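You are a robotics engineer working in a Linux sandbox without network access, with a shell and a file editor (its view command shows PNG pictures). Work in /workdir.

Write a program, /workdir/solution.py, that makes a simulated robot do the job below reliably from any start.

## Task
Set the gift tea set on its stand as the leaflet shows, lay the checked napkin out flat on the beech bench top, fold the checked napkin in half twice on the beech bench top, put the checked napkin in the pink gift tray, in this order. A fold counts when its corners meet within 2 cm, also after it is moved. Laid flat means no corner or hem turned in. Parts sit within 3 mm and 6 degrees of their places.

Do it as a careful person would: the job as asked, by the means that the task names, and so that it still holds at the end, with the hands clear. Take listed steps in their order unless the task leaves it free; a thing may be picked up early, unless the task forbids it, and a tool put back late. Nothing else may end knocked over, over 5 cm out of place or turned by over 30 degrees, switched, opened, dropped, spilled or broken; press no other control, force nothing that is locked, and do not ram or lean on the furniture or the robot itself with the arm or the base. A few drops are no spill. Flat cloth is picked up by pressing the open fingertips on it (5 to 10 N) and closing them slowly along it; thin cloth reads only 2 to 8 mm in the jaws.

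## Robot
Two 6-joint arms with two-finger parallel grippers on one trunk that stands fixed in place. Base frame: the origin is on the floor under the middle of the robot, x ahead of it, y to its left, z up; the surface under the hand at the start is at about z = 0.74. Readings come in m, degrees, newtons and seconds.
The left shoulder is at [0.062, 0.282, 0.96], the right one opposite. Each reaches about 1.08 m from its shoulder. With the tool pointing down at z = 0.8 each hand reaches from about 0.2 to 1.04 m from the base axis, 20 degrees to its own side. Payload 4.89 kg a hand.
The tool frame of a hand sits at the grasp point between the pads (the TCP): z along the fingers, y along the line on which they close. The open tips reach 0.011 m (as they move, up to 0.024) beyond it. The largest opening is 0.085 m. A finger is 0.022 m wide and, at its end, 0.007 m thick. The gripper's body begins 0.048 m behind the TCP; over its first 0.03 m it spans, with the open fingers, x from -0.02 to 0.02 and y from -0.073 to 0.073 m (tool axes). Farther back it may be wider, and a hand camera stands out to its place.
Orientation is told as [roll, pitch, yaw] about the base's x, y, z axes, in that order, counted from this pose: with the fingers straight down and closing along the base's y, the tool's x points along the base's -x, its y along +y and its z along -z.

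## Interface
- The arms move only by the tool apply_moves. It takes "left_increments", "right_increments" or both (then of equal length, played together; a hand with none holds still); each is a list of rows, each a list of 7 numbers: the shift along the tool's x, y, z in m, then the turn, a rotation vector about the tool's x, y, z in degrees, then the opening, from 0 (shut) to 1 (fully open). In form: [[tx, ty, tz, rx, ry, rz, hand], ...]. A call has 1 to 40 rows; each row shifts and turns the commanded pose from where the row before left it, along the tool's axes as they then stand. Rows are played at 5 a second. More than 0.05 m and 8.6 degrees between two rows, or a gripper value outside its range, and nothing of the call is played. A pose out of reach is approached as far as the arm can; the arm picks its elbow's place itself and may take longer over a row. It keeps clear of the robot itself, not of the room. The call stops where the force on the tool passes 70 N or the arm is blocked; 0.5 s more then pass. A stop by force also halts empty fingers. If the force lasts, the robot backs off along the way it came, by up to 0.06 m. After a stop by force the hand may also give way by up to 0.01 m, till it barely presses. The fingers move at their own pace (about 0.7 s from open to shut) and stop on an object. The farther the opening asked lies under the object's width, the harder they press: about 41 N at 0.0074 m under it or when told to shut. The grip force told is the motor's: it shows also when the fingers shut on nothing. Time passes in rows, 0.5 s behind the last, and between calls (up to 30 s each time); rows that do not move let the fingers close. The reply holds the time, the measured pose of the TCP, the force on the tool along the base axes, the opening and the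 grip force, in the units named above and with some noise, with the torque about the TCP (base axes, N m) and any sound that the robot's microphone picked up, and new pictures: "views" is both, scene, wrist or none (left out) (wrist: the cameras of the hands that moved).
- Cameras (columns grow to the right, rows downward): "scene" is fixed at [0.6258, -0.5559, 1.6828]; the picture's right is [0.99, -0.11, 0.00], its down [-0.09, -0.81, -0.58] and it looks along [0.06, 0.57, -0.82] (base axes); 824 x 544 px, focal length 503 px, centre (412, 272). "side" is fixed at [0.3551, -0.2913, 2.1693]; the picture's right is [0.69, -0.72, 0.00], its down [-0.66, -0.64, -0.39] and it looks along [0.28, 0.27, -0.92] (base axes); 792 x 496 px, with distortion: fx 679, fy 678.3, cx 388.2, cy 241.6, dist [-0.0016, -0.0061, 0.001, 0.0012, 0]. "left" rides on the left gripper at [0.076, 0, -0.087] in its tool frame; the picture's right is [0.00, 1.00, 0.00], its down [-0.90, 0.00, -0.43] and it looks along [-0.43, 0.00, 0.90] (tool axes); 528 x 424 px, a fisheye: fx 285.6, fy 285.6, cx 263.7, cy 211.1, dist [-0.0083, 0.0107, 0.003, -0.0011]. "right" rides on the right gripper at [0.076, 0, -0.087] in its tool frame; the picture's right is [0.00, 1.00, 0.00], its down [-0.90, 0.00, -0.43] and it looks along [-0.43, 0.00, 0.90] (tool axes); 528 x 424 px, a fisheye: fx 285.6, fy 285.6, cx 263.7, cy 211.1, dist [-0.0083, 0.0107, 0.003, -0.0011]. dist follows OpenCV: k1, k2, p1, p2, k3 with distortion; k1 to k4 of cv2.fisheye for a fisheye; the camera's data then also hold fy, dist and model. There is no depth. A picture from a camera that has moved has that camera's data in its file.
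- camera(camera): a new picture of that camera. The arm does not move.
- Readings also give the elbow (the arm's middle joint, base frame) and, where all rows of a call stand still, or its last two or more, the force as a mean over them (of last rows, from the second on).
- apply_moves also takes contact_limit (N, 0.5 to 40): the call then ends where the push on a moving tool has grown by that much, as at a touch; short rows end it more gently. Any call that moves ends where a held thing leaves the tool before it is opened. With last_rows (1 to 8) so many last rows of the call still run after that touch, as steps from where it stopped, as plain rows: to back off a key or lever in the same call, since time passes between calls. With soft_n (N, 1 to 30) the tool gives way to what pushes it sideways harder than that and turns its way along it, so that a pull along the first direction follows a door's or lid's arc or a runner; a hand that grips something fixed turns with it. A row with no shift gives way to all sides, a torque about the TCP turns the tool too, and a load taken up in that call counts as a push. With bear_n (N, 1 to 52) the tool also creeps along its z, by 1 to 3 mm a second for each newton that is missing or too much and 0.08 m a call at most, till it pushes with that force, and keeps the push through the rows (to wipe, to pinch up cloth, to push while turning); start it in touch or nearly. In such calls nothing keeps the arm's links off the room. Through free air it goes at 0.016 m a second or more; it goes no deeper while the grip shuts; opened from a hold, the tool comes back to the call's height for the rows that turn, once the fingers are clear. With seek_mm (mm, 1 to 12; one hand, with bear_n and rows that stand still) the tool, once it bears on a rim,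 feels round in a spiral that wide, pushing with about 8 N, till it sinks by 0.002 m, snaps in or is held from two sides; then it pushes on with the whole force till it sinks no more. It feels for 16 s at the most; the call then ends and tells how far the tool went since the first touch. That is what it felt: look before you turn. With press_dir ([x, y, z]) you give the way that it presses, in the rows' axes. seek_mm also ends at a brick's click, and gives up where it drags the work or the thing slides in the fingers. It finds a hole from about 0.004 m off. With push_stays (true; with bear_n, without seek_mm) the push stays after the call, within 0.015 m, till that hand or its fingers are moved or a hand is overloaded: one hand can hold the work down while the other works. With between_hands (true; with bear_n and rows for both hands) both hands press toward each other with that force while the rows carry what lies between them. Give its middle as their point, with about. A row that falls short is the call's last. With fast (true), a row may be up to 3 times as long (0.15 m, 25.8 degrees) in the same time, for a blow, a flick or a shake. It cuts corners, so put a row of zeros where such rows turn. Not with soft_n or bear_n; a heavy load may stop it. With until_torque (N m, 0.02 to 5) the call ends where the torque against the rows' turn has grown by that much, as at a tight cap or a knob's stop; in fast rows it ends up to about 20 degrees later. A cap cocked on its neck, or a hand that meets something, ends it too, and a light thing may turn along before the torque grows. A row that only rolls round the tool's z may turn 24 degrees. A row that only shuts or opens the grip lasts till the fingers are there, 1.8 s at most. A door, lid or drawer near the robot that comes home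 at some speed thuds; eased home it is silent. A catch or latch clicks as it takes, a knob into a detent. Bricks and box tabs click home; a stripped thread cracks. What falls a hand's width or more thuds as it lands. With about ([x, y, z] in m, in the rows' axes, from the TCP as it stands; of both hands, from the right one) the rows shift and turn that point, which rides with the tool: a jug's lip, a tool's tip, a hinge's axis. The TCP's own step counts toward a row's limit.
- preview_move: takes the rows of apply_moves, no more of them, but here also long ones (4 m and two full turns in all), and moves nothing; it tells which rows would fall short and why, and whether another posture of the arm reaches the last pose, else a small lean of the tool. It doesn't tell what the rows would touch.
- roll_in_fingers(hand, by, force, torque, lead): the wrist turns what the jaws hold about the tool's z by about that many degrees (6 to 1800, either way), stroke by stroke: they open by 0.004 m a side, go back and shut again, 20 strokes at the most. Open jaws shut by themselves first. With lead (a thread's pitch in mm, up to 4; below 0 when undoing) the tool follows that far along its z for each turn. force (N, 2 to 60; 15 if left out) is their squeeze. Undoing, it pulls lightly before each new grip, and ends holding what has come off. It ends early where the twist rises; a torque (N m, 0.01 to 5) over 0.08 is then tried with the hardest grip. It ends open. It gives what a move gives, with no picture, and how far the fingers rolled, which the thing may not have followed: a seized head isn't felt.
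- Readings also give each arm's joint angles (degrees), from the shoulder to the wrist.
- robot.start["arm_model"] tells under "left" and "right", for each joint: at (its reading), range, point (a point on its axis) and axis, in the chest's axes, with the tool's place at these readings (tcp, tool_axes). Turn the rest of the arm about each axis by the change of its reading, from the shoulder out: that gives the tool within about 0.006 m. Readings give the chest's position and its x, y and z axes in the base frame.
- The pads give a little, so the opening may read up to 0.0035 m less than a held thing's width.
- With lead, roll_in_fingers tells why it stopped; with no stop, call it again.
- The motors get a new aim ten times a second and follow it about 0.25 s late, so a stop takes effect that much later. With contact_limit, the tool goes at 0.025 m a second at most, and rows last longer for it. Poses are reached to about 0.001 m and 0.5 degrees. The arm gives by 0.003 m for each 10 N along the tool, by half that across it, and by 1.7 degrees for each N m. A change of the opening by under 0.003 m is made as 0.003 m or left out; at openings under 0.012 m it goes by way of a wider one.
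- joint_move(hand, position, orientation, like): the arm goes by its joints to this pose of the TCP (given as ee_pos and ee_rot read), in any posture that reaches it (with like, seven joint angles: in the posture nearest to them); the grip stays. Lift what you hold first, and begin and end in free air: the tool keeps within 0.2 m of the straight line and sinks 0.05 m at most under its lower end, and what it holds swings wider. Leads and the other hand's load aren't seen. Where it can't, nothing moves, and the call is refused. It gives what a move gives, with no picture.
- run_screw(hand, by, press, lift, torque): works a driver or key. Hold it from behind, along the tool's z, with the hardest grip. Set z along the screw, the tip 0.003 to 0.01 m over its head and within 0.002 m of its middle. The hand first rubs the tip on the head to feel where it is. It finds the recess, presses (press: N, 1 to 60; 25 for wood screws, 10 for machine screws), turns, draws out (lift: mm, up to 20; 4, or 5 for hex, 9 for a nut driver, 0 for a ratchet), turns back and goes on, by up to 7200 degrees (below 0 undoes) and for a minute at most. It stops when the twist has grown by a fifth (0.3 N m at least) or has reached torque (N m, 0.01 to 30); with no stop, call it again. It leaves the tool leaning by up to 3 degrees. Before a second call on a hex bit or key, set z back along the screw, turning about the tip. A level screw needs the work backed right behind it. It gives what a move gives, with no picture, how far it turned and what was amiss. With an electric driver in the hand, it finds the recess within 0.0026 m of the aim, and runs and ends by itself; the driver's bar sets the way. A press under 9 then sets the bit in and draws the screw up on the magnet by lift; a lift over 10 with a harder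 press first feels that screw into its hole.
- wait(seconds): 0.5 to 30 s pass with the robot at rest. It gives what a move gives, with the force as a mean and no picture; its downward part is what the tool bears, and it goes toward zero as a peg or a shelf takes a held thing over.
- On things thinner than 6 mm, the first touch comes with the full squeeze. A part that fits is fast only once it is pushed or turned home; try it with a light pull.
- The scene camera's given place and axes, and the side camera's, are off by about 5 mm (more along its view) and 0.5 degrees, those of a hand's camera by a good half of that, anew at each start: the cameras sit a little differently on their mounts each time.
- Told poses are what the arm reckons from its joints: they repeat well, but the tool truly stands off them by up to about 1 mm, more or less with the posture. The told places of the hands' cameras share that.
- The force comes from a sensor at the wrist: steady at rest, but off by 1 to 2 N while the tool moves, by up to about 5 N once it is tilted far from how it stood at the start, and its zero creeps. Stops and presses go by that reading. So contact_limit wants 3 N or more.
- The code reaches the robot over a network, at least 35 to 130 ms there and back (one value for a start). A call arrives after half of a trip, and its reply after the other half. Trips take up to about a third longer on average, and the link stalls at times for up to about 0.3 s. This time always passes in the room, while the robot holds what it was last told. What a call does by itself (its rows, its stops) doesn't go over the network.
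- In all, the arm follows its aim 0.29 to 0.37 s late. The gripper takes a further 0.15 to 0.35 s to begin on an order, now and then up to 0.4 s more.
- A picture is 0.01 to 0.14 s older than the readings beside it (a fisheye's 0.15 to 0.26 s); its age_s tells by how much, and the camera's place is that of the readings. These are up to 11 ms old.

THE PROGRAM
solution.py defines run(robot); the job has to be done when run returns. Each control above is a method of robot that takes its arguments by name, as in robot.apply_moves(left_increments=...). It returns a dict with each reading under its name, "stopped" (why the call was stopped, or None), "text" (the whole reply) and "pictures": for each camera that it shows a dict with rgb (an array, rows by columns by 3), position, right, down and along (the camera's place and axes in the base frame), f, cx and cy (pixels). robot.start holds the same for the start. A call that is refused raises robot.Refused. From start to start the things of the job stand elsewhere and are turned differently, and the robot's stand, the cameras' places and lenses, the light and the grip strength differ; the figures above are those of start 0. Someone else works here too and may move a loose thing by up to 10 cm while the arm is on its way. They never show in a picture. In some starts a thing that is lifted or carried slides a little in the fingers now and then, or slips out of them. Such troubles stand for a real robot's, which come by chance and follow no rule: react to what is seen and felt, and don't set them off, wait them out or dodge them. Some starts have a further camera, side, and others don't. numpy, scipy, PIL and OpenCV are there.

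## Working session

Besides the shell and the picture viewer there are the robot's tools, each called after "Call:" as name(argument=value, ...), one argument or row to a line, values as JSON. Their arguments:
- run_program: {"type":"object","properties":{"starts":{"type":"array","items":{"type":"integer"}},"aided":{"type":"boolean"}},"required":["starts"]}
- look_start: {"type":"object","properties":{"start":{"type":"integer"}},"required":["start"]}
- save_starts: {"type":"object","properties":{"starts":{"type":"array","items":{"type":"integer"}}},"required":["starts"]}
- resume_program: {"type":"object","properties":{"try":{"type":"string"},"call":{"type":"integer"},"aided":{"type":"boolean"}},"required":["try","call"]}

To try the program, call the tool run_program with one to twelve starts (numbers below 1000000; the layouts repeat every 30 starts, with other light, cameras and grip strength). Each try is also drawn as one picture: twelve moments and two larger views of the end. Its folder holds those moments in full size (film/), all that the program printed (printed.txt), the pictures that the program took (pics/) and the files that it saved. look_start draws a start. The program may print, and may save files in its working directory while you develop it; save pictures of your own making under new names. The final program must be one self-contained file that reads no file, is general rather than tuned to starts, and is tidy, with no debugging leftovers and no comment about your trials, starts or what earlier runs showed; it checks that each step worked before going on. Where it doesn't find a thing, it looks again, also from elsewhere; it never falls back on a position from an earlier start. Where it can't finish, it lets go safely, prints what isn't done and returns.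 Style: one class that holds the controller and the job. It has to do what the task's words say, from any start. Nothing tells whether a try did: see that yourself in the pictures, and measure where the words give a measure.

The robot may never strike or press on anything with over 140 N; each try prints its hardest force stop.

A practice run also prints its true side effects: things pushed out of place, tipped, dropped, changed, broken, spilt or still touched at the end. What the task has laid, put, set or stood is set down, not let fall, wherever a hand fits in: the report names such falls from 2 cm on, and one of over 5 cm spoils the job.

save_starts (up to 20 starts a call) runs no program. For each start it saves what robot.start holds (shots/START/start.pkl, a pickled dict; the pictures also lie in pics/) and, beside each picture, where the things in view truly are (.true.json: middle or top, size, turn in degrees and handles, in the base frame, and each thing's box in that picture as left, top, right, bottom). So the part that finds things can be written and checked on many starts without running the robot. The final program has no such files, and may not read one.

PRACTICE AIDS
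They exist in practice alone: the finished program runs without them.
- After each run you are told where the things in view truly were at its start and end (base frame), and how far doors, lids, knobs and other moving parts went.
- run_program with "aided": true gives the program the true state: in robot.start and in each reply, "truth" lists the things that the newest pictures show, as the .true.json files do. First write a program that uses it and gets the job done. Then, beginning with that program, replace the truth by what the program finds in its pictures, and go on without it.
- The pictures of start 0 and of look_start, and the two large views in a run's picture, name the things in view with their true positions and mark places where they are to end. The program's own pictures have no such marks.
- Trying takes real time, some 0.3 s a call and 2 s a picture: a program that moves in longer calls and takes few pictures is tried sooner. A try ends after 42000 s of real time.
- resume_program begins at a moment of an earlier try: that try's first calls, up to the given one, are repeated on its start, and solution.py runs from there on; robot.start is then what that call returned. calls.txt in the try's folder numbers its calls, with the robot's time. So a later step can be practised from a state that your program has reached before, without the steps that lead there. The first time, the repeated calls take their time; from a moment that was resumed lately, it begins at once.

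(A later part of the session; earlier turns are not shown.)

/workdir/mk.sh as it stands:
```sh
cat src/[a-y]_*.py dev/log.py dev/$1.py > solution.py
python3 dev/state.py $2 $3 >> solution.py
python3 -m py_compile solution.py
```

```bash
cd /workdir && cat src/a_head.py src/b_motion.py
```

```text
"""Sets the gift tea set on its stand, then lays out, folds and trays the checked napkin."""
import contextlib
import functools
import itertools

import cv2
import numpy as np
from scipy.ndimage import gaussian_filter1d, map_coordinates
from scipy.optimize import least_squares, minimize
from scipy.spatial.transform import Rotation

UP = np.array([0.0, 0.0, 1.0])
SIDE = {"left": 1, "right": -1}
OTHER = {"left": "right", "right": "left"}

# The robot: lengths in m, openings as fractions of the widest one.
JAWS = 0.085
TIP = 0.024
CAMERA = np.array([0.076, 0.0, -0.087])
JOINT_LOW = np.array([-165, -42, 16, -60, 22, -170])
JOINT_HIGH = np.array([165, 105, 154, 265, 158, 170])
LINK_RADII = np.array([0.06, 0.06, 0.05, 0.05, 0.05, 0.045, 0.035, 0.035, 0.02])
PAD_EDGES = np.array([[[12.4, 42.6, -21.3], [12.4, 42.6, 1.7]], [[8.9, 43.1, 10.7], [8.9, 47.6, 10.7]],
                      [[-4.6, 42.6, 10.7], [6.4, 42.6, 10.7]]]) / 1000

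# The things of the job: half length, half width and height.
BENCH = 0.74
STAND = (0.1, 0.058, 0.014)
BOARD = (0.115, 0.07, 0.013)
TRAY = (0.11, 0.11, 0.022)
NAPKIN = 0.297
SHIFTS = (0.0, 0.07, -0.07)
GATHER = 0.036
WIDE_GATHER = 0.05
SEATS = np.array([[0.0, 0.0245], [-0.072, -0.0315], [-0.024, -0.0315], [0.024, -0.0315], [0.072, -0.0315]])
SEAT_RADII = np.array([0.0194, 0.0157, 0.0157, 0.0157, 0.0157])


def unit(v):
    v = np.asarray(v, float)
    return v / (np.linalg.norm(v) + 1e-12)


def level(v, z=0.0):
    """The point over or under v at the height z."""
    return np.array([v[0], v[1], z], float)


def heading(degrees):
    return np.array([np.cos(np.radians(degrees)), np.sin(np.radians(degrees)), 0.0])


def bearing_of(v):
    return np.degrees(np.arctan2(v[1], v[0]))


def angle(a, b):
    return np.degrees(np.arccos(np.clip(unit(a) @ unit(b), -1, 1)))


def turn(axis, degrees):
    return Rotation.from_rotvec(unit(axis) * np.radians(degrees)).as_matrix()


def swing(a, b):
    """The shortest turn that takes the direction a to b, as a rotation vector."""
    return unit(np.cross(a, b)) * np.radians(angle(a, b))


def tool(camera_side, toward=UP, lean=0.0):
    """Axes of a tool that points down, its body then leaned toward a level direction."""
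    x = unit(level(camera_side))
    axes = np.column_stack([x, np.cross(-UP, x), -UP])
    return turn(np.cross(UP, toward), lean) @ axes if lean else axes


def project(picture, points):
    """Pixels at which a hand camera shows the points."""
    q = (points - picture["position"]) @ picture["axes"]
    r = np.hypot(q[..., 0], q[..., 1]) + 1e-12
    t = np.arctan2(r, q[..., 2])
    k, t2 = picture["dist"], t * t
    scale = t * (1 + t2 * (k[0] + t2 * (k[1] + t2 * (k[2] + t2 * k[3])))) / r
    return q[..., :2] * scale[..., None] * picture["focal"] + picture["centre"]


def tones(image, blur=0.7):
    """Blueness, greenness and brightness of an image in which the beech is grey."""
    red, green, blue = np.log(cv2.GaussianBlur(image, (0, 0), blur) + 4).transpose(2, 0, 1)
    return blue - red, green - red - 0.45 * (blue - red), green


def grown(mask, cells):
    """The mask grown, or below zero shrunk, by so many cells."""
    size = 2 * int(round(abs(cells))) + 1
    disc = cv2.getStructuringElement(cv2.MORPH_ELLIPSE, (size, size))
    return (cv2.dilate if cells > 0 else cv2.erode)(mask.astype(np.uint8), disc) > 0


def blobs(mask, least):
    """The connected parts of a mask that have at least so many cells, largest first."""
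    _, labels, stats, _ = cv2.connectedComponentsWithStats(mask.astype(np.uint8))
    areas = stats[1:, cv2.CC_STAT_AREA]
    return [labels == i + 1 for i in np.argsort(-areas) if areas[i] >= least]


def rectangle(points):
    """Middle, yaw and side lengths of the least rectangle round these points of the bench."""
    middle, sides, yaw = cv2.minAreaRect((points[:, :2] * 1000).astype(np.float32))
    return level(middle) / 1000 + BENCH * UP, yaw, np.array(sides) / 1000


def box_gap(points, place, size):
    """Distance of the points from a box that stands on the bench at place (middle, yaw); below zero inside."""
    local = (points - place[0]) @ turn(UP, place[1])
    out = np.abs(local - [0, 0, size[2] - 1]) - [size[0], size[1], 1]
    return np.linalg.norm(np.maximum(out, 0), axis=-1) + np.minimum(out.max(-1), 0)


def arm(hand, p, axes):
    """Joint angles and link segments of the arm that holds its tool there; None out of reach."""
    side, z = SIDE[hand], axes[:, 2]
    base, wrist = np.array([0.06, 0.42 * side, 0.96]), p - 0.242 * z
    w = wrist - base
    radius = np.hypot(w[0], w[1])
    if radius < 0.15:
        return None
    pan = np.arctan2(w[1], w[0]) + side * np.arcsin(0.134 / radius)
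    out = np.array([np.cos(pan), np.sin(pan), 0.0])
    inward = side * np.array([out[1], -out[0], 0.0])
    bend = unit(np.cross(inward, z)) * side
    u, v = w @ out - 0.1 * bend @ out, w[2] - 0.1 * bend[2]
    cosine = (u * u + v * v - 0.425 ** 2 - 0.392 ** 2) / (2 * 0.425 * 0.392)
    if abs(cosine) > 0.99:
        return None
    elbow = np.arccos(cosine)
    shoulder = np.arctan2(u, v) - np.arctan2(0.392 * np.sin(elbow), 0.425 + 0.392 * cosine)
    joints = np.degrees([-side * pan, shoulder, elbow, shoulder + elbow + np.arctan2(bend[2], bend @ out),
                         np.arccos(z @ inward), side * np.arctan2(-axes[:, 1] @ bend, -axes[:, 0] @ bend)])
    joints[3] = (joints[3] + 76) % 360 - 76
    knee, cuff = base + 0.425 * (np.sin(shoulder) * out + np.cos(shoulder) * UP), base + u * out + v * UP
    links = [(base + 0.138 * inward, knee + 0.138 * inward), (knee + 0.16 * inward, knee), (knee, cuff),
             (cuff, cuff + 0.134 * inward), (wrist - 0.1 * bend, wrist), (wrist, p - 0.1 * z),
             (p + axes @ CAMERA, p + axes @ [-0.04, 0, -0.1]),
             (p + axes @ [0, -0.04, -0.05], p + axes @ [0, 0.04, -0.05]), (p - 0.05 * z, p)]
    return joints, np.array(links)


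def link_points(links):
    steps = np.linspace(0, 1, 7)[None, :, None]
    return (links[:, :1] + (links[:, 1:] - links[:, :1]) * steps).reshape(-1, 3), np.repeat(LINK_RADII, 7)


def arm_gap(links, others):
    (a, ra), (b, rb) = link_points(links), link_points(others)
    return (np.linalg.norm(a[:, None] - b, axis=-1) - ra[:, None] - rb).min()


def reach(hand, p, axes):
    """Like arm, but None also where a joint is near its end."""
    found = arm(hand, p, axes)
    return found if found and (found[0] > JOINT_LOW).all() and (found[0] < JOINT_HIGH).all() else None


def tip_reach(opening):
    return np.interp(opening, [0, 0.15, 0.3, 0.45, 0.6, 0.8, 1], [23.9, 24.4, 23.7, 22.8, 20.7, 16.7, 10.9]) / 1000


def gripper_sections(opening):
    """Cross-sections of one finger and its links: inner y, outer y, half width in x, z (tool axes)."""
    a, z = opening * JAWS / 2, tip_reach(opening)
    return np.array([[a, a + 0.008, 0.011, z], [a, a + 0.009, 0.011, z - 0.02], [a, a + 0.014, 0.011, z - 0.037],
                     [a, a + 0.031, 0.0135, z - 0.045], [a * 0.7, a + 0.033, 0.0195, z - 0.056],
                     [0, 0.06 + 0.013 * opening, 0.02, -0.062], [0, 0.05, 0.038, -0.08], [0, 0.045, 0.045, -0.2]])


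def gripper_points(opening, spacing=0.006):
    """Points on the gripper and on its camera, in tool axes."""
    sections, points = gripper_sections(opening), []
    for a, b in zip(sections, sections[1:]):
        for t in np.linspace(0, 1, min(5, 2 + int((a[3] - b[3]) / spacing)))[:-1]:
            inner, outer, half, z = a + t * (b - a)
            points += [(x * half, s * y, z) for x in (-1, 0, 1) for y in np.linspace(inner, outer, 3) for s in (-1, 1)]
    box = CAMERA + np.array(list(itertools.product((-0.015, 0.02), (-0.022, 0, 0.022), (-0.03, 0.01))))
    return np.vstack([points, box])


def gripper_gap(balls, p, axes, opening):
    """Least distance of the balls (x, y, z, radius) from the gripper, for each of its poses."""
    q = (balls[:, :3] - p[:, None]) @ axes
    *sizes, heights = gripper_sections(opening)[::-1].T
    inner, outer, half = (np.interp(q[..., 2], heights, size) for size in sizes)
    x, y = np.abs(q[..., 0]), np.abs(q[..., 1])
    out = np.stack([x - half, np.maximum(inner - y, y - outer), q[..., 2] - heights[-1]], -1)
    gap = np.linalg.norm(np.maximum(out, 0), axis=-1) + np.minimum(out.max(-1), 0)
    return (np.minimum(gap, np.linalg.norm(q - CAMERA, axis=-1) - 0.035) - balls[:, 3]).min(-1, initial=1.0)


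def joined(frame, pose):
    """A pose (or many) that is given within a frame, in the frame's surroundings."""
    return frame[0] + pose[0] @ frame[1].T, frame[1] @ pose[1]


def within(frame, pose):
    return (pose[0] - frame[0]) @ frame[1], frame[1].T @ pose[1]


def between(hand, start, goal, fractions):
    """Poses on the way from start to goal; the tool rolls the way its last joint can go."""
    (p, axes), (p1, axes1) = start, goal
    tilt, roll = turns(hand, start, goal)
    return [(p + f * (p1 - p), Rotation.from_rotvec(tilt * f).as_matrix() @ axes @ turn(UP, roll * f))
            for f in fractions]


def turns(hand, start, goal):
    tilt = swing(start[1][:, 2], goal[1][:, 2])
    rest = (Rotation.from_rotvec(tilt).as_matrix() @ start[1]).T @ goal[1]
    roll = np.degrees(np.arctan2(rest[1, 0], rest[0, 0]))
    a, b = arm(hand, *start), arm(hand, *goal)
    if a and b:
        roll += 360 * np.round((SIDE[hand] * (a[0][5] - b[0][5]) - roll) / 360)
    return tilt, roll


class Trouble(Exception):
    """A step could not be done as planned."""


class TeaSetJob:
    """Controller of the two arms and the job that they do."""

    def __init__(self, robot):
        self.robot = robot
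        self.reading = robot.start
        self.opening = {hand: 1.0 for hand in SIDE}
        self.mount = {hand: CAMERA for hand in SIDE}
        self.balance = {hand: np.ones(3, np.float32) for hand in SIDE}
        self.front = self.right_edge = self.leaflet = self.stand = self.board = None
        self.tray = self.tray_home = self.napkin = self.heap = None
        self.loose, self.placed, self.play = [], {}, PLAY

    # ------------------------------------------------------------------ motion

    def pose(self, hand):
        turned = Rotation.from_euler("xyz", self.reading[hand + "_ee_rot"], degrees=True).as_matrix()
        return np.array(self.reading[hand + "_ee_pos"], float), turned @ np.diag([-1.0, 1.0, -1.0])

    def width(self, hand):
        return self.reading[hand + "_opening"]

    def holding(self, hand):
        return self.opening[hand] < 0.05 and self.width(hand) > 0.0007

    def force(self, hand):
        return np.array(self.reading[hand + "_contact_force"], float)

    @staticmethod
    def to(p=None, axes=None, opening=None, rows=1):
        """A waypoint; what is left out stays as it is."""
        return p, axes, opening, rows

    def move(self, ways, step=0.04, degrees=8.0, **options):
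        """Plays the hands' waypoints together. True if a touch ended the move early."""
        now = {hand: (self.pose(hand), self.opening[hand]) for hand in ways}
        rows = {hand: [] for hand in ways}
        for waypoints in itertools.zip_longest(*ways.values(), fillvalue=self.to()):
            goals, count = {}, 1
            for hand, (p, axes, opening, least) in zip(ways, waypoints):
                start, was = now[hand]
                goal = (start[0] if p is None else p, start[1] if axes is None else axes)
                goals[hand] = (goal, was if opening is None else float(np.clip(opening, 0, 1)))
                tilt, roll = turns(hand, start, goal)
                count = max(count, least, int(np.ceil(np.linalg.norm(goal[0] - start[0]) / step)),
                            int(np.ceil(np.hypot(np.degrees(np.linalg.norm(tilt)), roll) / degrees)))
            for hand, (goal, opening) in goals.items():
                poses = between(hand, now[hand][0], goal, np.linspace(0, 1, count + 1))
                for (p, axes), (p1, axes1), g in zip(poses, poses[1:], np.linspace(now[hand][1], opening, count + 1)[1:]):
                    spin = Rotation.from_matrix(axes.T @ axes1).as_rotvec(degrees=True)
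                    rows[hand].append([float(v) for v in (*((p1 - p) @ axes), *spin, g)])
            now = goals
        for first in range(0, len(rows[hand]), 40):
            chunk = {hand + "_increments": rows[hand][first:first + 40] for hand in ways}
            self.reading = self.robot.apply_moves(**chunk, **options)
            for hand in ways:
                self.opening[hand] = chunk[hand + "_increments"][-1][6]
            if self.reading["stopped"]:
                if "contact_limit" in options:
                    return True
                raise Trouble("a move was stopped: " + self.reading["stopped"])
        for hand, ((p, axes), _) in now.items():
            if not options and np.linalg.norm(self.pose(hand)[0] - p) > 0.008:
                raise Trouble(f"the {hand} hand fell short of its place")
        return False

    def go(self, hand, *waypoints, **options):
        return self.move({hand: list(waypoints)}, **options)

    def free(self, poses):
        """Whether the arms reach these poses, clear of each other, the bench and the leaflet."""
        arms = {hand: reach(hand, *poses[hand]) if hand in poses else arm(hand, *self.pose(hand)) for hand in SIDE}
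        if any(arms[hand] is None for hand in poses):
            return False
        for hand in poses:
            points, radii = link_points(arms[hand][1])
            points, radii = points[:-14], radii[:-14]
            if (points[:, 2] - radii < BENCH).any() or (self.leaflet_gap(points) < radii + 0.005).any():
                return False
        return None in arms.values() or arm_gap(arms["left"][1], arms["right"][1]) > 0.014

    def leaflet_gap(self, points):
        """Distance of the points from the wedge that the leaning leaflet fills."""
        if self.leaflet is None:
            return np.ones(points.shape[:-1])
        foot, back, half = self.leaflet
        q = points - foot
        return np.max([0.59 * q[..., 2] - 0.81 * q @ back, np.abs(q @ np.cross(UP, back)) - half, q[..., 2] - 0.27], 0)

    def passable(self, stations):
        """Whether the way through these stations (each: hand -> pose) is free."""
        if not all(self.free(station) for station in stations[1:]):
            return False
        for a, b in zip(stations, stations[1:]):
            ways = {hand: between(hand, a[hand], b[hand], np.linspace(0, 1, 7)[1:-1]) for hand in b}
            if not all(self.free(dict(zip(ways, poses))) for poses in zip(*ways.values())):
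                return False
        return True

    @staticmethod
    def aloft(pose, floor):
        """The pose, raised till all of the gripper is above the floor."""
        p, axes = pose
        lowest = p[2] + min((gripper_points(opening, 1) @ axes[2]).min() for opening in (0, 1))
        return p + max(0.0, floor - lowest) * UP, axes

    def route(self, goals, floor=BENCH + 0.1):
        """Stations that take the hands to their goals over everything on the bench, or None."""
        start = {hand: self.pose(hand) for hand in goals}
        lifted, above = ({hand: self.aloft(poses[hand], floor) for hand in goals} for poses in (start, goals))
        rest = {hand: np.array([0.5, 0.3 * SIDE[hand], floor + 0.1]) for hand in goals}
        resting = [{hand: (rest[hand], tool(poses[hand][1][:, 0])) for hand in goals} for poses in (lifted, above)]
        for start, first in itertools.product(([lifted], [lifted, *resting]), (None, *goals)[:2 * len(goals) - 1]):
            stations = start + ([{**start[-1], first: above[first]}] if first else []) + [above, goals]
            if self.passable(stations):
                return stations
        return None

    def travel(self, goals, opening=None, floor=BENCH + 0.1):
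        stations = self.route(goals, floor)
        if stations is None:
            self.park(*(OTHER[hand] for hand in goals))
            stations = self.route(goals, floor)
        if stations is None:
            raise Trouble("no free way for the arm")
        self.move({hand: [self.to(*station[hand], opening if i else None) for i, station in enumerate(stations)]
                   + [self.to(rows=2)] for hand in goals})

    def ways_aside(self, hand):
        """A free way that takes the hand to its resting place beside the work, or None; and the plainest way there."""
        place, now = np.array([0.45, 0.47 * SIDE[hand], 1.0]), self.pose(hand)
        start = self.aloft(now, BENCH + 0.07)
        upright = tool(start[1][:, 0])
        goals = [(place, tool(side)) for side in (upright[:, 0], heading(180), heading(90 * SIDE[hand]))]
        detours = [[], [(start[0] + 0.03 * UP, upright)], [(np.array([0.6, start[0][1] + 0.1 * SIDE[hand], 0.93]), upright)]]
        ways = [[start, *detour, goal] for detour in detours for goal in goals]
        return next((way for way in ways if self.passable([{hand: pose} for pose in [now, *way]])), None), ways[4]

    def park(self, *hands):
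        for hand in (hand for hand in hands if not self.holding(hand)):
            way, blind = self.ways_aside(hand)
            if np.linalg.norm(self.pose(hand)[0] - blind[-1][0]) > 0.01:
                other = None if way else self.ways_aside(OTHER[hand])[0]
                if other and not self.holding(OTHER[hand]):
                    self.go(OTHER[hand], *(self.to(*pose) for pose in other))
                    way = self.ways_aside(hand)[0]
                self.go(hand, *(self.to(*pose) for pose in way or blind))

    def effort(self, hand, pose):
        """How far the joints have to go to this pose, in degrees."""
        a, b = arm(hand, *self.pose(hand)), arm(hand, *pose)
        return np.abs(a[0] - b[0]).max() + 0.3 * abs(b[0][5]) if a and b else 360.0

    # ------------------------------------------------------------------ pictures

    def shoot(self, hand):
        return self.develop(hand, self.robot.camera(camera=hand)["pictures"][hand])

    def develop(self, hand, raw):
        """A hand camera's picture with its calibrated place and a mask of what the gripper leaves visible."""
        p, axes = self.pose(hand)
        picture = {"rgb": raw["rgb"] * self.balance[hand], "hand": hand, "tool": (p, axes), "dist": raw["dist"],
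                   "focal": np.array([raw["f"], raw["fy"]]), "centre": np.array([raw["cx"], raw["cy"]]),
                   "position": p + axes @ self.mount[hand], "axes": np.column_stack([raw["right"], raw["down"], raw["along"]])}
        rows, columns = np.indices(raw["rgb"].shape[:2])
        seen = (np.hypot(columns - raw["cx"], rows - raw["cy"]) < 1.02 * raw["f"]).astype(np.uint8)
        sections = gripper_sections(np.clip(self.width(hand) / JAWS, 0, 1))[:-1]
        for a, b, side in ((a, b, side) for a, b in zip(sections, sections[1:]) for side in (-1, 1)):
            corners = [(x * (s[2] + 0.001), side * y, s[3] + 0.001) for s in (a, b) for x in (-1, 1)
                       for y in np.linspace(s[0] - 0.002, s[1] + 0.003, 4)]
            pixels = project(picture, p + np.array(corners) @ axes.T)
            cv2.fillConvexPoly(seen, cv2.convexHull(pixels.round().astype(np.int32)), 0)
        picture["seen"] = seen
        return picture

    def calibrate(self, pictures):
        """Finds where a camera truly sits from the edges of the open fingers in its pictures."""
        first = pictures[0]
        p, axes = first["tool"]
        shade = np.mean([np.log(cv2.GaussianBlur(picture["rgb"][..., 0], (0, 0), 0.8) + 4) for picture in pictures], 0)
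        edges = np.linspace(PAD_EDGES[:, 0], PAD_EDGES[:, 1], 12)
        points = p + np.stack([edges, edges * [1, -1, 1]]) @ axes.T
        along = np.diff(project(first, points[:, [0, -1]]), axis=1)
        across = along[..., ::-1] * [1, -1] / np.linalg.norm(along, axis=-1, keepdims=True)
        across *= np.array([[-1, 1, 1], [1, -1, -1]])[:, None, :, None]

        def dullness(millimetres):
            pixels = project({**first, "position": p + axes @ CAMERA + first["axes"] @ millimetres / 1000}, points)
            light, dark = (map_coordinates(shade, (pixels + s * across).T[::-1], order=1) for s in (1, -1))
            return -np.sqrt(np.maximum((light - dark).mean(1), 0)).sum()

        rough = min(itertools.product(range(-9, 10), range(-9, 10), range(-12, 13, 2)), key=dullness)
        fine = minimize(dullness, rough, method="Nelder-Mead", options={"initial_simplex": rough + np.eye(4, 3)})
        self.mount[first["hand"]] = CAMERA + first["axes"] @ fine.x / 1000 @ axes
        for picture in pictures:
            picture["position"] = joined(picture["tool"], (self.mount[first["hand"]], np.eye(3)))[0]

    @staticmethod
    def viewpoint(target, distance, bearing, tilt):
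        """Tool pose whose camera sees the target from that bearing, tilt degrees off the vertical."""
        side = heading(bearing)
        axes = tool(side, side, tilt - 15)
        return target - axes @ (CAMERA + distance * np.array([-0.259, 0, 0.966])), axes

    def look(self, hands, target, distance, bearings=range(0, 360, 45), tilts=(5, 15, 30)):
        """A picture of the target from the handiest of these viewpoints, or None."""
        for tilt in tilts:
            options = [(hand, self.viewpoint(target, distance, bearing, tilt)) for hand in hands for bearing in bearings]
            options = [(hand, pose) for hand, pose in options if reach(hand, *pose)]
            for hand, pose in sorted(options, key=lambda option: self.effort(*option)):
                if np.linalg.norm(level(self.pose(OTHER[hand])[0] - target)) < 0.27 or not self.route({hand: pose}):
                    self.park(OTHER[hand])
                if self.route({hand: pose}):
                    self.travel({hand: pose}, 1.0)
                    return self.shoot(hand)
        return None

    @staticmethod
    def plan_view(pictures, low, high, cell, z=BENCH):
        """The plane at height z as seen from straight above: colours, what was seen, and the cells' places."""
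        x, y = np.meshgrid(np.arange(low[0], high[0], cell), np.arange(low[1], high[1], cell), indexing="ij")
        places = np.stack([x, y, np.full_like(x, z)], -1)
        image, best = np.ones(places.shape, np.float32), np.zeros(x.shape)
        for picture in pictures:
            u, v = project(picture, places).astype(np.float32).transpose(2, 0, 1)
            rays = picture["position"] - places
            steep = rays[..., 2] / (rays ** 2).sum(-1) * cv2.remap(picture["seen"], u, v, cv2.INTER_NEAREST)
            better = steep > best
            image[better] = cv2.remap(picture["rgb"], u, v, cv2.INTER_LINEAR, borderMode=cv2.BORDER_REPLICATE)[better]
            best = np.maximum(best, steep)
        return image, best > 0, places
```

```bash
cd /workdir && cat src/c_scene.py src/e_tray.py; cat dev/rm.sh dev/rl.sh dev/ll.py dev/v.sh dev/tl.sh; sh mk.sh m4
```

```text
    # ------------------------------------------------------------------ the bench and what is on it

    def overview(self, shift=0.0):
        """Four pictures that cover the near part of the bench."""
        pictures = []
        for x, tilt in ((0.43, 0), (0.76, 20)):
            targets = {"left": np.array([x, 0.33 + shift, BENCH]), "right": np.array([x, -0.22 + shift, BENCH])}
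            self.travel({hand: self.viewpoint(targets[hand], 0.42, 180, tilt) for hand in SIDE}, 1.0)
            pictures += [self.shoot(hand) for hand in SIDE]
        return pictures

    def balance_colours(self, pictures):
        """Scales each camera's colours so that the beech comes out grey."""
        for hand in SIDE:
            own = [picture for picture in pictures if picture["hand"] == hand]
            image, seen, _ = self.plan_view(own, (0.46, 0.2 * SIDE[hand] - 0.15), (0.85, 0.2 * SIDE[hand] + 0.4), 0.005)
            ratios = np.log((image[seen] + 1) / (image[seen][:, 1:2] + 1))
            warm = ratios[:, 2] < np.median(ratios[:, 2]) + 0.1
            gains = np.exp(-np.median(ratios[warm], 0)).astype(np.float32)
            self.balance[hand] = self.balance[hand] * gains
            for picture in own:
                picture["rgb"] = picture["rgb"] * gains

    def survey(self):
        for shift in SHIFTS:
            pictures = self.overview(shift)
            self.balance_colours(pictures)
            for hand in SIDE:
                self.calibrate([picture for picture in pictures if picture["hand"] == hand])
            if self.read_bench(pictures):
                return pictures
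        raise Trouble("the bench, the stand or the tray was not found")

    def read_bench(self, pictures):
        cell = 0.003
        image, seen, places = self.plan_view(pictures, (0.2, -0.7), (1.1, 0.8), cell)
        blue, green, _ = tones(image)
        xs, ys = places[:, 0, 0], places[0, :, 1]
        self.front = self.bench_edge(xs, np.where(seen, blue, 0.5)[:, (ys > -0.3) & (ys < 0.55)])
        self.right_edge = self.bench_edge(ys, np.where(seen, blue, 0.5)[(xs > self.front) & (xs < self.front + 0.45)].T)
        on_bench = seen & (places[..., 0] > self.front) & (places[..., 1] > self.right_edge)
        cloth = self.cloth_mask(image, on_bench, cell)
        self.napkin = places[cloth].mean(0) if cloth.any() else None
        self.heap = np.insert(places[::4, ::4][cloth[::4, ::4]] + 0.005 * UP, 3, 0.012, axis=1)
        paper = on_bench & ~grown(cloth, 3) & (blue > 0.3) & (green > -0.12) & (places[..., 0] > self.front + 0.36)
        paper &= (places[..., 1] > self.right_edge + 0.2) & (places[..., 1] < self.right_edge + 1.1)
        for blob in blobs(grown(grown(paper, -2), 2), 0.01 / cell ** 2)[:1]:
            self.leaflet = self.foot_line(places[blob])
        self.tray = self.tray_home = self.find_tray(pictures)
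        self.stand = self.find_stand(pictures)
        self.board = self.find_board(pictures) if self.stand else None
        return None not in (self.tray, self.stand, self.board)

    @staticmethod
    def bench_edge(positions, blue):
        """The position in its first half at which a blueness map drops most steeply from the floor's tone to the beech's."""
        profile = np.clip(np.percentile(blue, 35, axis=1), -0.1, 0.6)
        drop = gaussian_filter1d((profile[:-6] - profile[6:]) * (profile[6:] < 0.15), 1.5)[:len(profile) // 2]
        return positions[3 + drop.argmax()] + 0.009

    @staticmethod
    def foot_line(points):
        """Middle, backward direction and half length of the edge on which the leaflet stands."""
        hull = cv2.approxPolyDP(cv2.convexHull(points[:, :2].astype(np.float32)), 0.004, True)[:, 0]
        edges = [(level(a, BENCH), level(b, BENCH)) for a, b in zip(hull, np.roll(hull, -1, 0))]
        a, b = max(edges, key=lambda e: (e[0][1] - e[1][1]) - 0.7 * abs(e[0][0] - e[1][0]))
        length = np.linalg.norm(b - a)
        return (a + b) / 2, np.cross(UP, unit(b - a)), max(length / 2, 0.42 - length / 2)

    def find_tray(self, pictures):
        cell = 0.002
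        image, seen, places = self.plan_view(pictures, (0.2, -0.7), (1.2, 0.3), cell, BENCH + TRAY[2])
        pink = grown(grown(seen & (tones(image)[1] < -0.11), 2), -2)
        for blob in blobs(pink, 0.004 / cell ** 2)[:2]:
            middle, yaw, sides = rectangle(places[blob])
            if np.abs(sides - 2 * TRAY[0]).max() < 0.025:
                ray = min((middle - picture["position"] for picture in pictures), key=np.linalg.norm)
                for axis, side in zip((heading(yaw), heading(yaw + 90)), sides):
                    middle += axis * np.clip(ray @ axis / 0.15, -1, 1) * (side / 2 - TRAY[0])
                return middle, (yaw + 45) % 90 - 45
        return None

    @staticmethod
    def match(maps, pattern, places, reach_out, yaws):
        """Place (middle, yaw) and score of the best fit of pattern(x, y, yaw), one layer for each map."""
        cell = places[1, 0, 0] - places[0, 0, 0]
        n = int(reach_out / cell)
        x, y = np.mgrid[-n:n + 1, -n:n + 1] * cell
        best = (-np.inf, None)
        for yaw in yaws:
            c, s, _ = heading(yaw)
            layers = pattern(c * x + s * y, c * y - s * x, yaw)
            score = sum(cv2.filter2D(m.astype(np.float32), -1, layer.astype(np.float32), borderType=cv2.BORDER_CONSTANT)
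                        for m, layer in zip(maps, layers))
            i = np.unravel_index(score.argmax(), score.shape)
            if score[i] > best[0]:
                best = (score[i], (level(places[i], BENCH), float(yaw)))
        return best

    def find_stand(self, pictures):
        """The stand is a pale sheet with five dark seats."""
        image, seen, places = self.plan_view(pictures, (self.front, -0.2), (self.front + 0.45, 0.75), 0.003, BENCH + STAND[2])
        blue, green, bright = tones(image, 1.2)
        dark = np.clip(cv2.morphologyEx(bright, cv2.MORPH_BLACKHAT, np.ones((17, 17))) / 0.5, 0, 1) * seen
        pale = np.clip(blue / 0.25, 0, 1) * (blue < 0.9) * (green > -0.12) * seen

        def pattern(x, y, _):
            seat = np.any([np.hypot(x - u, y - v) < r - 0.002 for (u, v), r in zip(SEATS, SEAT_RADII)], 0)
            sheet = (np.abs(x) < STAND[0]) & (np.abs(y) < STAND[1])
            around = (np.abs(x) < STAND[0] + 0.012) & (np.abs(y) < STAND[1] + 0.012) & ~sheet
            return seat / seat.sum() - (sheet & ~seat) / (sheet & ~seat).sum(), 0.5 * (sheet / sheet.sum() - around / around.sum())

        score, place = self.match((dark, pale), pattern, places, 0.135, np.arange(0, 360, 3))
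        self.scores = [score]
        return place if score > 0.45 else None

    def find_board(self, pictures):
        """The board has the bench's colour, so it is found by the shade outside its four edges."""
        rises = 0
        for picture in pictures:
            image, seen, places = self.plan_view([picture], (self.front + 0.1, -0.1), (self.front + 0.5, 0.7), 0.002, BENCH + BOARD[2])
            blue, green, bright = tones(image, 0.6)
            wood = grown(seen, -3) & grown((blue < 0.3) & (np.abs(green) < 0.1), -2) & (box_gap(places, self.stand, STAND) > 0.008)
            slopes = [cv2.blur(slope * wood, size) for slope, size in zip(np.gradient(bright), ((5, 1), (1, 5)))]
            rises = np.maximum(rises, [np.clip((sign * slope - 0.015) / 0.06, 0, 1) for slope in slopes for sign in (1, -1)])

        def pattern(x, y, _):
            def edge(across, along, length):
                weight = (np.exp(-(across / 0.0025) ** 2) - 0.25 * np.exp(-((across - 0.01) / 0.005) ** 2)) * (np.abs(along) < length)
                return weight / weight[weight > 0].sum()
            return [edge(BOARD[1] - sign * y, x, BOARD[0]) for sign in (1, -1)] + [edge(BOARD[0] + sign * x, y, BOARD[1]) for sign in (1, -1)]

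        score, place = self.match(rises, pattern, places, 0.14, np.arange(66, 115, 1.5))
        self.scores.append(score)
        return place if score > 0.6 else None

    @staticmethod
    def cloth_mask(image, where, cell):
        """The napkin: what is paler than beech close to blue checks."""
        blue, green, _ = tones(image, 0.7)
        bluer = cv2.morphologyEx(blue, cv2.MORPH_TOPHAT, np.ones((2 * int(0.008 / cell) + 1,) * 2))
        checks = grown(where & (blue > 0.68) & (bluer > 0.15) & (green > -0.15), 0.013 / cell)
        mask = where & checks & (blue > 0.27) & (green > -0.15)
        found = blobs(grown(grown(mask, 1), -1), 0.0012 / cell ** 2)
        if not found:
            return np.zeros_like(where)
        outlines, _ = cv2.findContours(found[0].astype(np.uint8), cv2.RETR_EXTERNAL, cv2.CHAIN_APPROX_NONE)
        return cv2.fillPoly(np.zeros(mask.shape, np.uint8), outlines, 1) > 0

    # ------------------------------------------------------------------ the tray

    @staticmethod
    def touching(point, axes, opening=0.0):
        """Pose with the middle of the fingertips over the point and the lower fingertip at its height."""
        tips = gripper_points(opening, 1)[:18] @ axes[2]
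        return level(point - tip_reach(opening) * axes[:, 2], point[2] - tips.min()), axes

    def clear(self, poses, opening=0.2, tray=True):
        """Whether the grippers at these poses keep off the tea set, the board, the leaflet and the tray."""
        boxes = [(self.stand, (*STAND[:2], 0.085), 0.015), (self.board, BOARD, 0.005)] + [(self.tray, TRAY, 0.006)] * tray
        for p, axes in poses.values():
            points = p + gripper_points(opening, 0.02) @ axes.T
            if (self.leaflet_gap(points) < 0.01).any() or any(box_gap(points, *box[:2]).min() < box[2] for box in boxes):
                return False
        return True

    def see_tray(self):
        picture = self.look(["right"], self.tray[0], 0.36, (180, 135, 225, 90, 270), (10, 25, 40))
        found = (self.find_tray([picture]) if picture else None) or self.find_tray(self.overview())
        if found is None:
            raise Trouble("the tray was not found")
        self.tray = found[0], self.tray[1] + (found[1] - self.tray[1] + 45) % 90 - 45

    def slide_tray(self, middle, yaw, via=(), walls=(180, 270, 90)):
        """Takes the tray by one of these walls and slides it to that place, the first time by way of the other places."""
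        for attempt in range(4):
            self.see_tray()
            twist = yaw - self.tray[1]
            if np.linalg.norm(self.tray[0] - middle) < 0.018 and abs(twist) < 8:
                return
            places = [self.tray, *((place, self.tray[1] + twist) for place in [*via[:attempt == 0], middle])]
            for wall, side in itertools.product(walls, (-90, 90)):
                start, *way = (self.touching(c + (TRAY[0] - 0.003) * heading(a + wall) + 0.011 * UP, tool(heading(a + wall + side)))
                               for c, a in places)
                stations = [{"right": pose} for pose in (self.aloft(start, BENCH + 0.05), start, *way)]
                if self.carriable(stations) and self.clear(stations[1], 0.4, tray=False):
                    break
            else:
                raise Trouble("the tray is out of reach")
            self.travel(stations[0], 0.4)
            if not self.go("right", self.to(*start), step=0.005, contact_limit=4):
                self.go("right", self.to(opening=0.1, rows=4), self.to(opening=0.02), self.to(rows=3))
                with contextlib.suppress(Trouble):
                    self.go("right", *(self.to(*pose) for pose in way), step=0.015, degrees=4)
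                self.go("right", self.to(opening=0.25), self.to(rows=3))
                self.tray = (middle, yaw)
            self.go("right", self.to(self.pose("right")[0] + 0.04 * UP), step=0.02)
        raise Trouble("the tray could not be moved to its place")

    def carriable(self, stations):
        """Whether the way is free and the tools roll the short way round on it."""
        return self.passable([stations[0], *stations]) and all(
            abs(turns(hand, a[hand], b[hand])[1]) < 175 for a, b in zip(stations, stations[1:]) for hand in b)
# one line a start: greatest corner distance at each stage
for d in runs/$1_start*; do echo "$(basename $d) $(grep -E 'NAP|TROUBLE|Trouble:|Error' $d/log.txt | sed -n '/NAP flat/,$p' | python3 -c "
import sys,re,ast
o=[]
for l in sys.stdin:
    m=re.search(r'NAP (\w+) (\[\[.*\]\]) (\[.*\])',l)
    if m:
        D=[d for d in ast.literal_eval(m[3]) if d<120]; o.append(m[1][:4]+':'+(str(max(D)) if D else '-'))
    else: o.append(l.strip()[-45:])
print(' '.join(o))")"; done
grep -E "REL|Trace|TROUBLE" runs/$1*/log.txt | cut -d' ' -f2- | sed 's/ REL//' | cut -c1-${2:-150}
# lay-out history, one line a start
import sys,glob,re
for run in sys.argv[1:]:
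  for d in sorted(glob.glob(f'/workdir/runs/{run}_start*')):
    out=[]
    for l in open(d+'/log.txt'):
        w=l.split()
        if len(w)<3: continue
        if w[2]=='area': out.append('|%d'%(100*float(w[3])))
        elif w[2] in('pair','draw','second','toss','peel'): out.append(w[2][0])
        elif w[2]=='gap': out.append('g%d'%(1000*float(w[3])))
        elif w[2]=='TROUBLE': out.append('!'+w[4][:5])
        elif w[2]=='flat': out.append('FLAT@%d'%float(w[0])); break
    print(d.split('/')[-1],' '.join(out))
# usage: sh dev/v.sh xN RUN CALL 'variant'
sh mk.sh $1 $2 $3; echo "VARIANT=$4" >> solution.py; python3 -m py_compile solution.py
# usage: sh dev/tl.sh RUN_startN [grep]  -> tea log without shots
grep -v " shot " /workdir/runs/$1/log.txt | grep -E "${2:-.}" | sed -E 's/  +/ /g; s/\[ /[/g; s/ \]/]/g; s/np.float(32|64)//g' | cut -d' ' -f2- | cut -c1-${3:-210}
```

```bash
cd /workdir && sh dev/v.sh m4 046_start19 96 "dict(stage=1,spine=180)" && echo ok
```

```text
ok
```

Call:
resume_program(
  try="046_start19",
  call=96,
  aided=true,
)

```text
start 19: the program ran to its end; ended at 422 s after 91 calls; force stops 0; side effects: none; picture: runs/054_start19/film.png
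truly, at the start (base frame, m): tea set stand middle [0.37, 0.16, 0.747], turned -87.0 degrees; gift teapot middle [0.672, 0.07, 0.756], turned 71.0 degrees; coiled teapot lid middle [0.602, 0.143, 0.759], turned -90.0 degrees; gift teacup middle [0.601, 0.212, 0.764], turned -160.0 degrees; gift teacup middle [0.533, 0.206, 0.764], turned -1.0 degrees; gift teacup middle [0.651, 0.316, 0.758], turned -141.0 degrees; gift teacup middle [0.534, 0.142, 0.764], turned -44.0 degrees; checked napkin middle [0.527, -0.059, 0.76], its own corners [[0.471, -0.066, 0.741], [0.57, -0.075, 0.741], [0.639, -0.041, 0.741], [0.446, 0.038, 0.741]], 28% lying open; beech bench top top [0.68, 0.095, 0.74], turned -90.0 degrees; tray top [0.482, -0.384, 0.744], turned -82.0 degrees; board of tea things middle [0.57, 0.195, 0.746], turned -90.0 degrees; tea set leaflet middle [0.872, 0.0, 0.873], turned -104.0 degrees; pink gift tray middle [0.482, -0.384, 0.751], turned -82.0 degrees
truly, at the end (base frame, m): tea set stand middle [0.37, 0.16, 0.747], turned -87.0 degrees; gift teapot middle [0.673, 0.072, 0.756], turned 81.0 degrees; coiled teapot lid middle [0.602, 0.143, 0.759], turned -90.0 degrees; gift teacup middle [0.601, 0.212, 0.764], turned -160.0 degrees; gift teacup middle [0.533, 0.206, 0.764], turned -1.0 degrees; gift teacup middle [0.651, 0.316, 0.758], turned -141.0 degrees; gift teacup middle [0.534, 0.142, 0.764], turned -44.0 degrees; checked napkin middle [0.497, -0.4, 0.747], its own corners [[0.572, -0.345, 0.747], [0.566, -0.343, 0.756], [0.564, -0.344, 0.756], [0.575, -0.344, 0.745]], 26% lying open; beech bench top top [0.68, 0.095, 0.74], turned -90.0 degrees; tray top [0.482, -0.388, 0.744], turned -82.0 degrees; pink gift tray middle [0.482, -0.388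, 0.751], turned -82.0 degrees; board of tea things middle [0.57, 0.195, 0.746], turned -90.0 degrees
```

```bash
cd /workdir && R=$(ls runs | tail -1); echo $R; sh dev/tl.sh $R 'REL|plan|TROUBLE|Trace|Error|pinched|folded|line' 200
```

```text
054_start19
#99 folded (([0.2973, 0.1447, 0.2938, 0.15]), ([0.0041, 0.002 , 0.0099, 0.0108]), 0.0019)
#99 plan 2 72 [('left', 1, 42, 52), ('right', 4, 0, 45)]
#100 REL before -4,7,1 -285,2,2 -285,3,1 -6,7,1 max 2 top 12
#106 pinched {'left': 0.0024, 'right': 0.0024}
#109 REL released2 -9,11,2 -19,31,19 -22,23,18 -10,11,1 max 28 top 19
#118 REL smoothed -12,12,1 -11,20,13 -16,17,11 -14,12,1 max 15 top 17
#126 REL smoothed 7,32,2 9,39,13 14,44,12 6,32,1 max 18 top 17
#134 REL smoothed 7,31,1 9,38,13 14,43,13 6,30,1 max 19 top 17
#143 REL smoothed 5,32,2 8,38,13 13,43,13 6,30,1 max 19 top 17
#146 folded (([0.1537, 0.1517, 0.1497, 0.1402]), ([0.0045, 0.0026, 0.016 , 0.0075]), 0.0064)
#160 folded (([0.1519, 0.1509, 0.1507, 0.1413]), ([0.0042, 0.0026, 0.0156, 0.0088]), 0.0063)
#165 pinched {'right': 0.0036}
#166 NAP pinched [[597, -27, 2], [591, -24, 12], [586, -20, 12], [599, -26, 1]] [2, 6, 12, 14, 16, 18] 0.23
#166 REL pinched -2,-3,2 0,2,12 4,7,12 -1,-5,1 max 18 top 32
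#168 REL drawn -1,-3,7 0,3,16 1,6,16 0,-5,5 max 16 top 29
#171 REL loaded 0,-3,7 0,3,16 0,6,16 1,-5,5 max 16 top 21
#173 folded (([0.1542, 0.1495, 0.1405, 0.1484]), ([0.0014, 0.012 , 0.0103, 0.0066]), 0.0041)
#187 REL end -1,-2,7 1,3,16 0,5,16 0,-5,5 max 16 top 21
```

```bash
cd /workdir && cat dev/t_views.py; sh dev/tl.sh 054_start19 . 150 | head -0; grep " shot " runs/054_start19/log.txt | cut -c1-80; ls runs/054_start19/ runs/054_start19/pics | head -60
```

```text
# plan views of chosen shots with true corners: usage t_views.py RUN k k k ...   (RUN may recur)
exec(open('/workdir/dev/off.py').read())
ims=[]
for a in sys.argv[1:]:
    if '_' in a: run=a; j,P=shots(run); j.front=0.2; j.right_edge=-1; continue
    p=P[int(a)]; n=p['truth']['checked napkin'][0]; C=np.array(n['own_corners']); c=(C.max(0)+C.min(0)+2*np.array(n['centre']))/4; h=0.22; cell=0.0012
    im,_,_=j.plan_view([p],c-h,c+h,cell,BENCH+0.002); im=np.ascontiguousarray(np.clip(im[::-1,::-1]*190/np.percentile(im,90),0,255).astype(np.uint8))
    px=lambda o:(int((c[1]+h-o[1])/cell),int((c[0]+h-o[0])/cell))
    for k,o in enumerate(C): cv2.circle(im,px(o),4,[(255,0,0),(255,255,0),(0,255,0),(255,0,255)][k],1 if o[2]<0.744 else -1)
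    cv2.putText(im,run[-7:]+' '+a,(3,15),0,0.5,(255,255,255)); ims.append(im)
save('sc',ims,4)
223.4 #99 shot 0 right look/see_napkin/see_folded ([[626, -30, 1], [633, -311, 2
230.8 #102 shot 1 left pinch/fold/fold_second ([[626, -30, 1], [633, -311, 2], [
230.8 #103 shot 2 right pinch/fold/fold_second ([[626, -30, 1], [633, -311, 2], 
258.2 #112 shot 3 right look/see_napkin/fold_second ([[622, -35, 2], [602, -45, 
280.9 #121 shot 4 right look/see_napkin/fold_second ([[621, -38, 1], [613, -37, 
294.5 #128 shot 5 right look/see_napkin/fold_second ([[601, -18, 2], [594, -16, 
317.2 #137 shot 6 right look/see_napkin/fold_second ([[602, -18, 1], [595, -16, 
340.2 #146 shot 7 right look/see_napkin/see_folded ([[601, -20, 2], [595, -17, 1
343.0 #148 shot 8 right look/main/run ([[601, -20, 2], [595, -17, 13], [590, -13
347.0 #150 shot 9 right look/see_tray/slide_tray ([[601, -20, 2], [595, -17, 13]
368.2 #158 shot 10 right look/see_tray/slide_tray ([[601, -20, 2], [595, -17, 13
371.5 #160 shot 11 right look/see_napkin/see_folded ([[601, -20, 2], [595, -17, 
374.7 #162 shot 12 right pinch/load_tray/main ([[601, -20, 2], [595, -17, 13], [
398.4 #173 shot 13 right look/see_napkin/see_folded ([[463, -262, 7], [456, -262
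401.1 #175 shot 14 right look/main/run ([[463, -262, 7], [456, -262, 16], [453, 
403.4 #177 shot 15 right look/see_tray/slide_tray ([[463, -262, 7], [456, -262, 
420.6 #185 shot 16 right look/see_tray/slide_tray ([[572, -345, 7], [566, -343, 
runs/054_start19/:
calls.txt
film
film.png
log.txt
pics
printed.txt
shots.pkl
solution.py
states.pkl

runs/054_start19/pics:
123_scene.json
123_scene.png
126_right.json
126_right.png
127_scene.json
127_scene.png
129_left.json
129_left.png
130_right.json
130_right.png
137_scene.json
137_scene.png
140_right.json
140_right.png
147_scene.json
147_scene.png
150_right.json
150_right.png
156_scene.json
156_scene.png
158_right.json
158_right.png
165_scene.json
165_scene.png
168_right.json
168_right.png
175_scene.json
175_scene.png
178_right.json
178_right.png
180_right.json
180_right.png
182_right.json
182_right.png
191_right.json
191_right.png
194_right.json
194_right.png
196_right.json
196_right.png
200_scene.json
200_scene.png
202_scene.json
202_scene.png
205_scene.json
205_scene.png
207_right.json
207_right.png
```

```bash
cd /workdir && OMP_NUM_THREADS=1 python3 dev/t_views.py 054_start19 3 4 5 7 && python3 -c "
import cv2,numpy as np
a=cv2.imread('v/sc.png'); b=cv2.imread('runs/054_start19/pics/182_right.png') ; c=cv2.imread('runs/054_start19/pics/180_right.png')
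b=np.hstack([c,b]); b=cv2.resize(b,(a.shape[1],int(b.shape[0]*a.shape[1]/b.shape[1])))
cv2.imwrite('v/sc.png',np.vstack([a,b]))"
```

```text
(no output)
```

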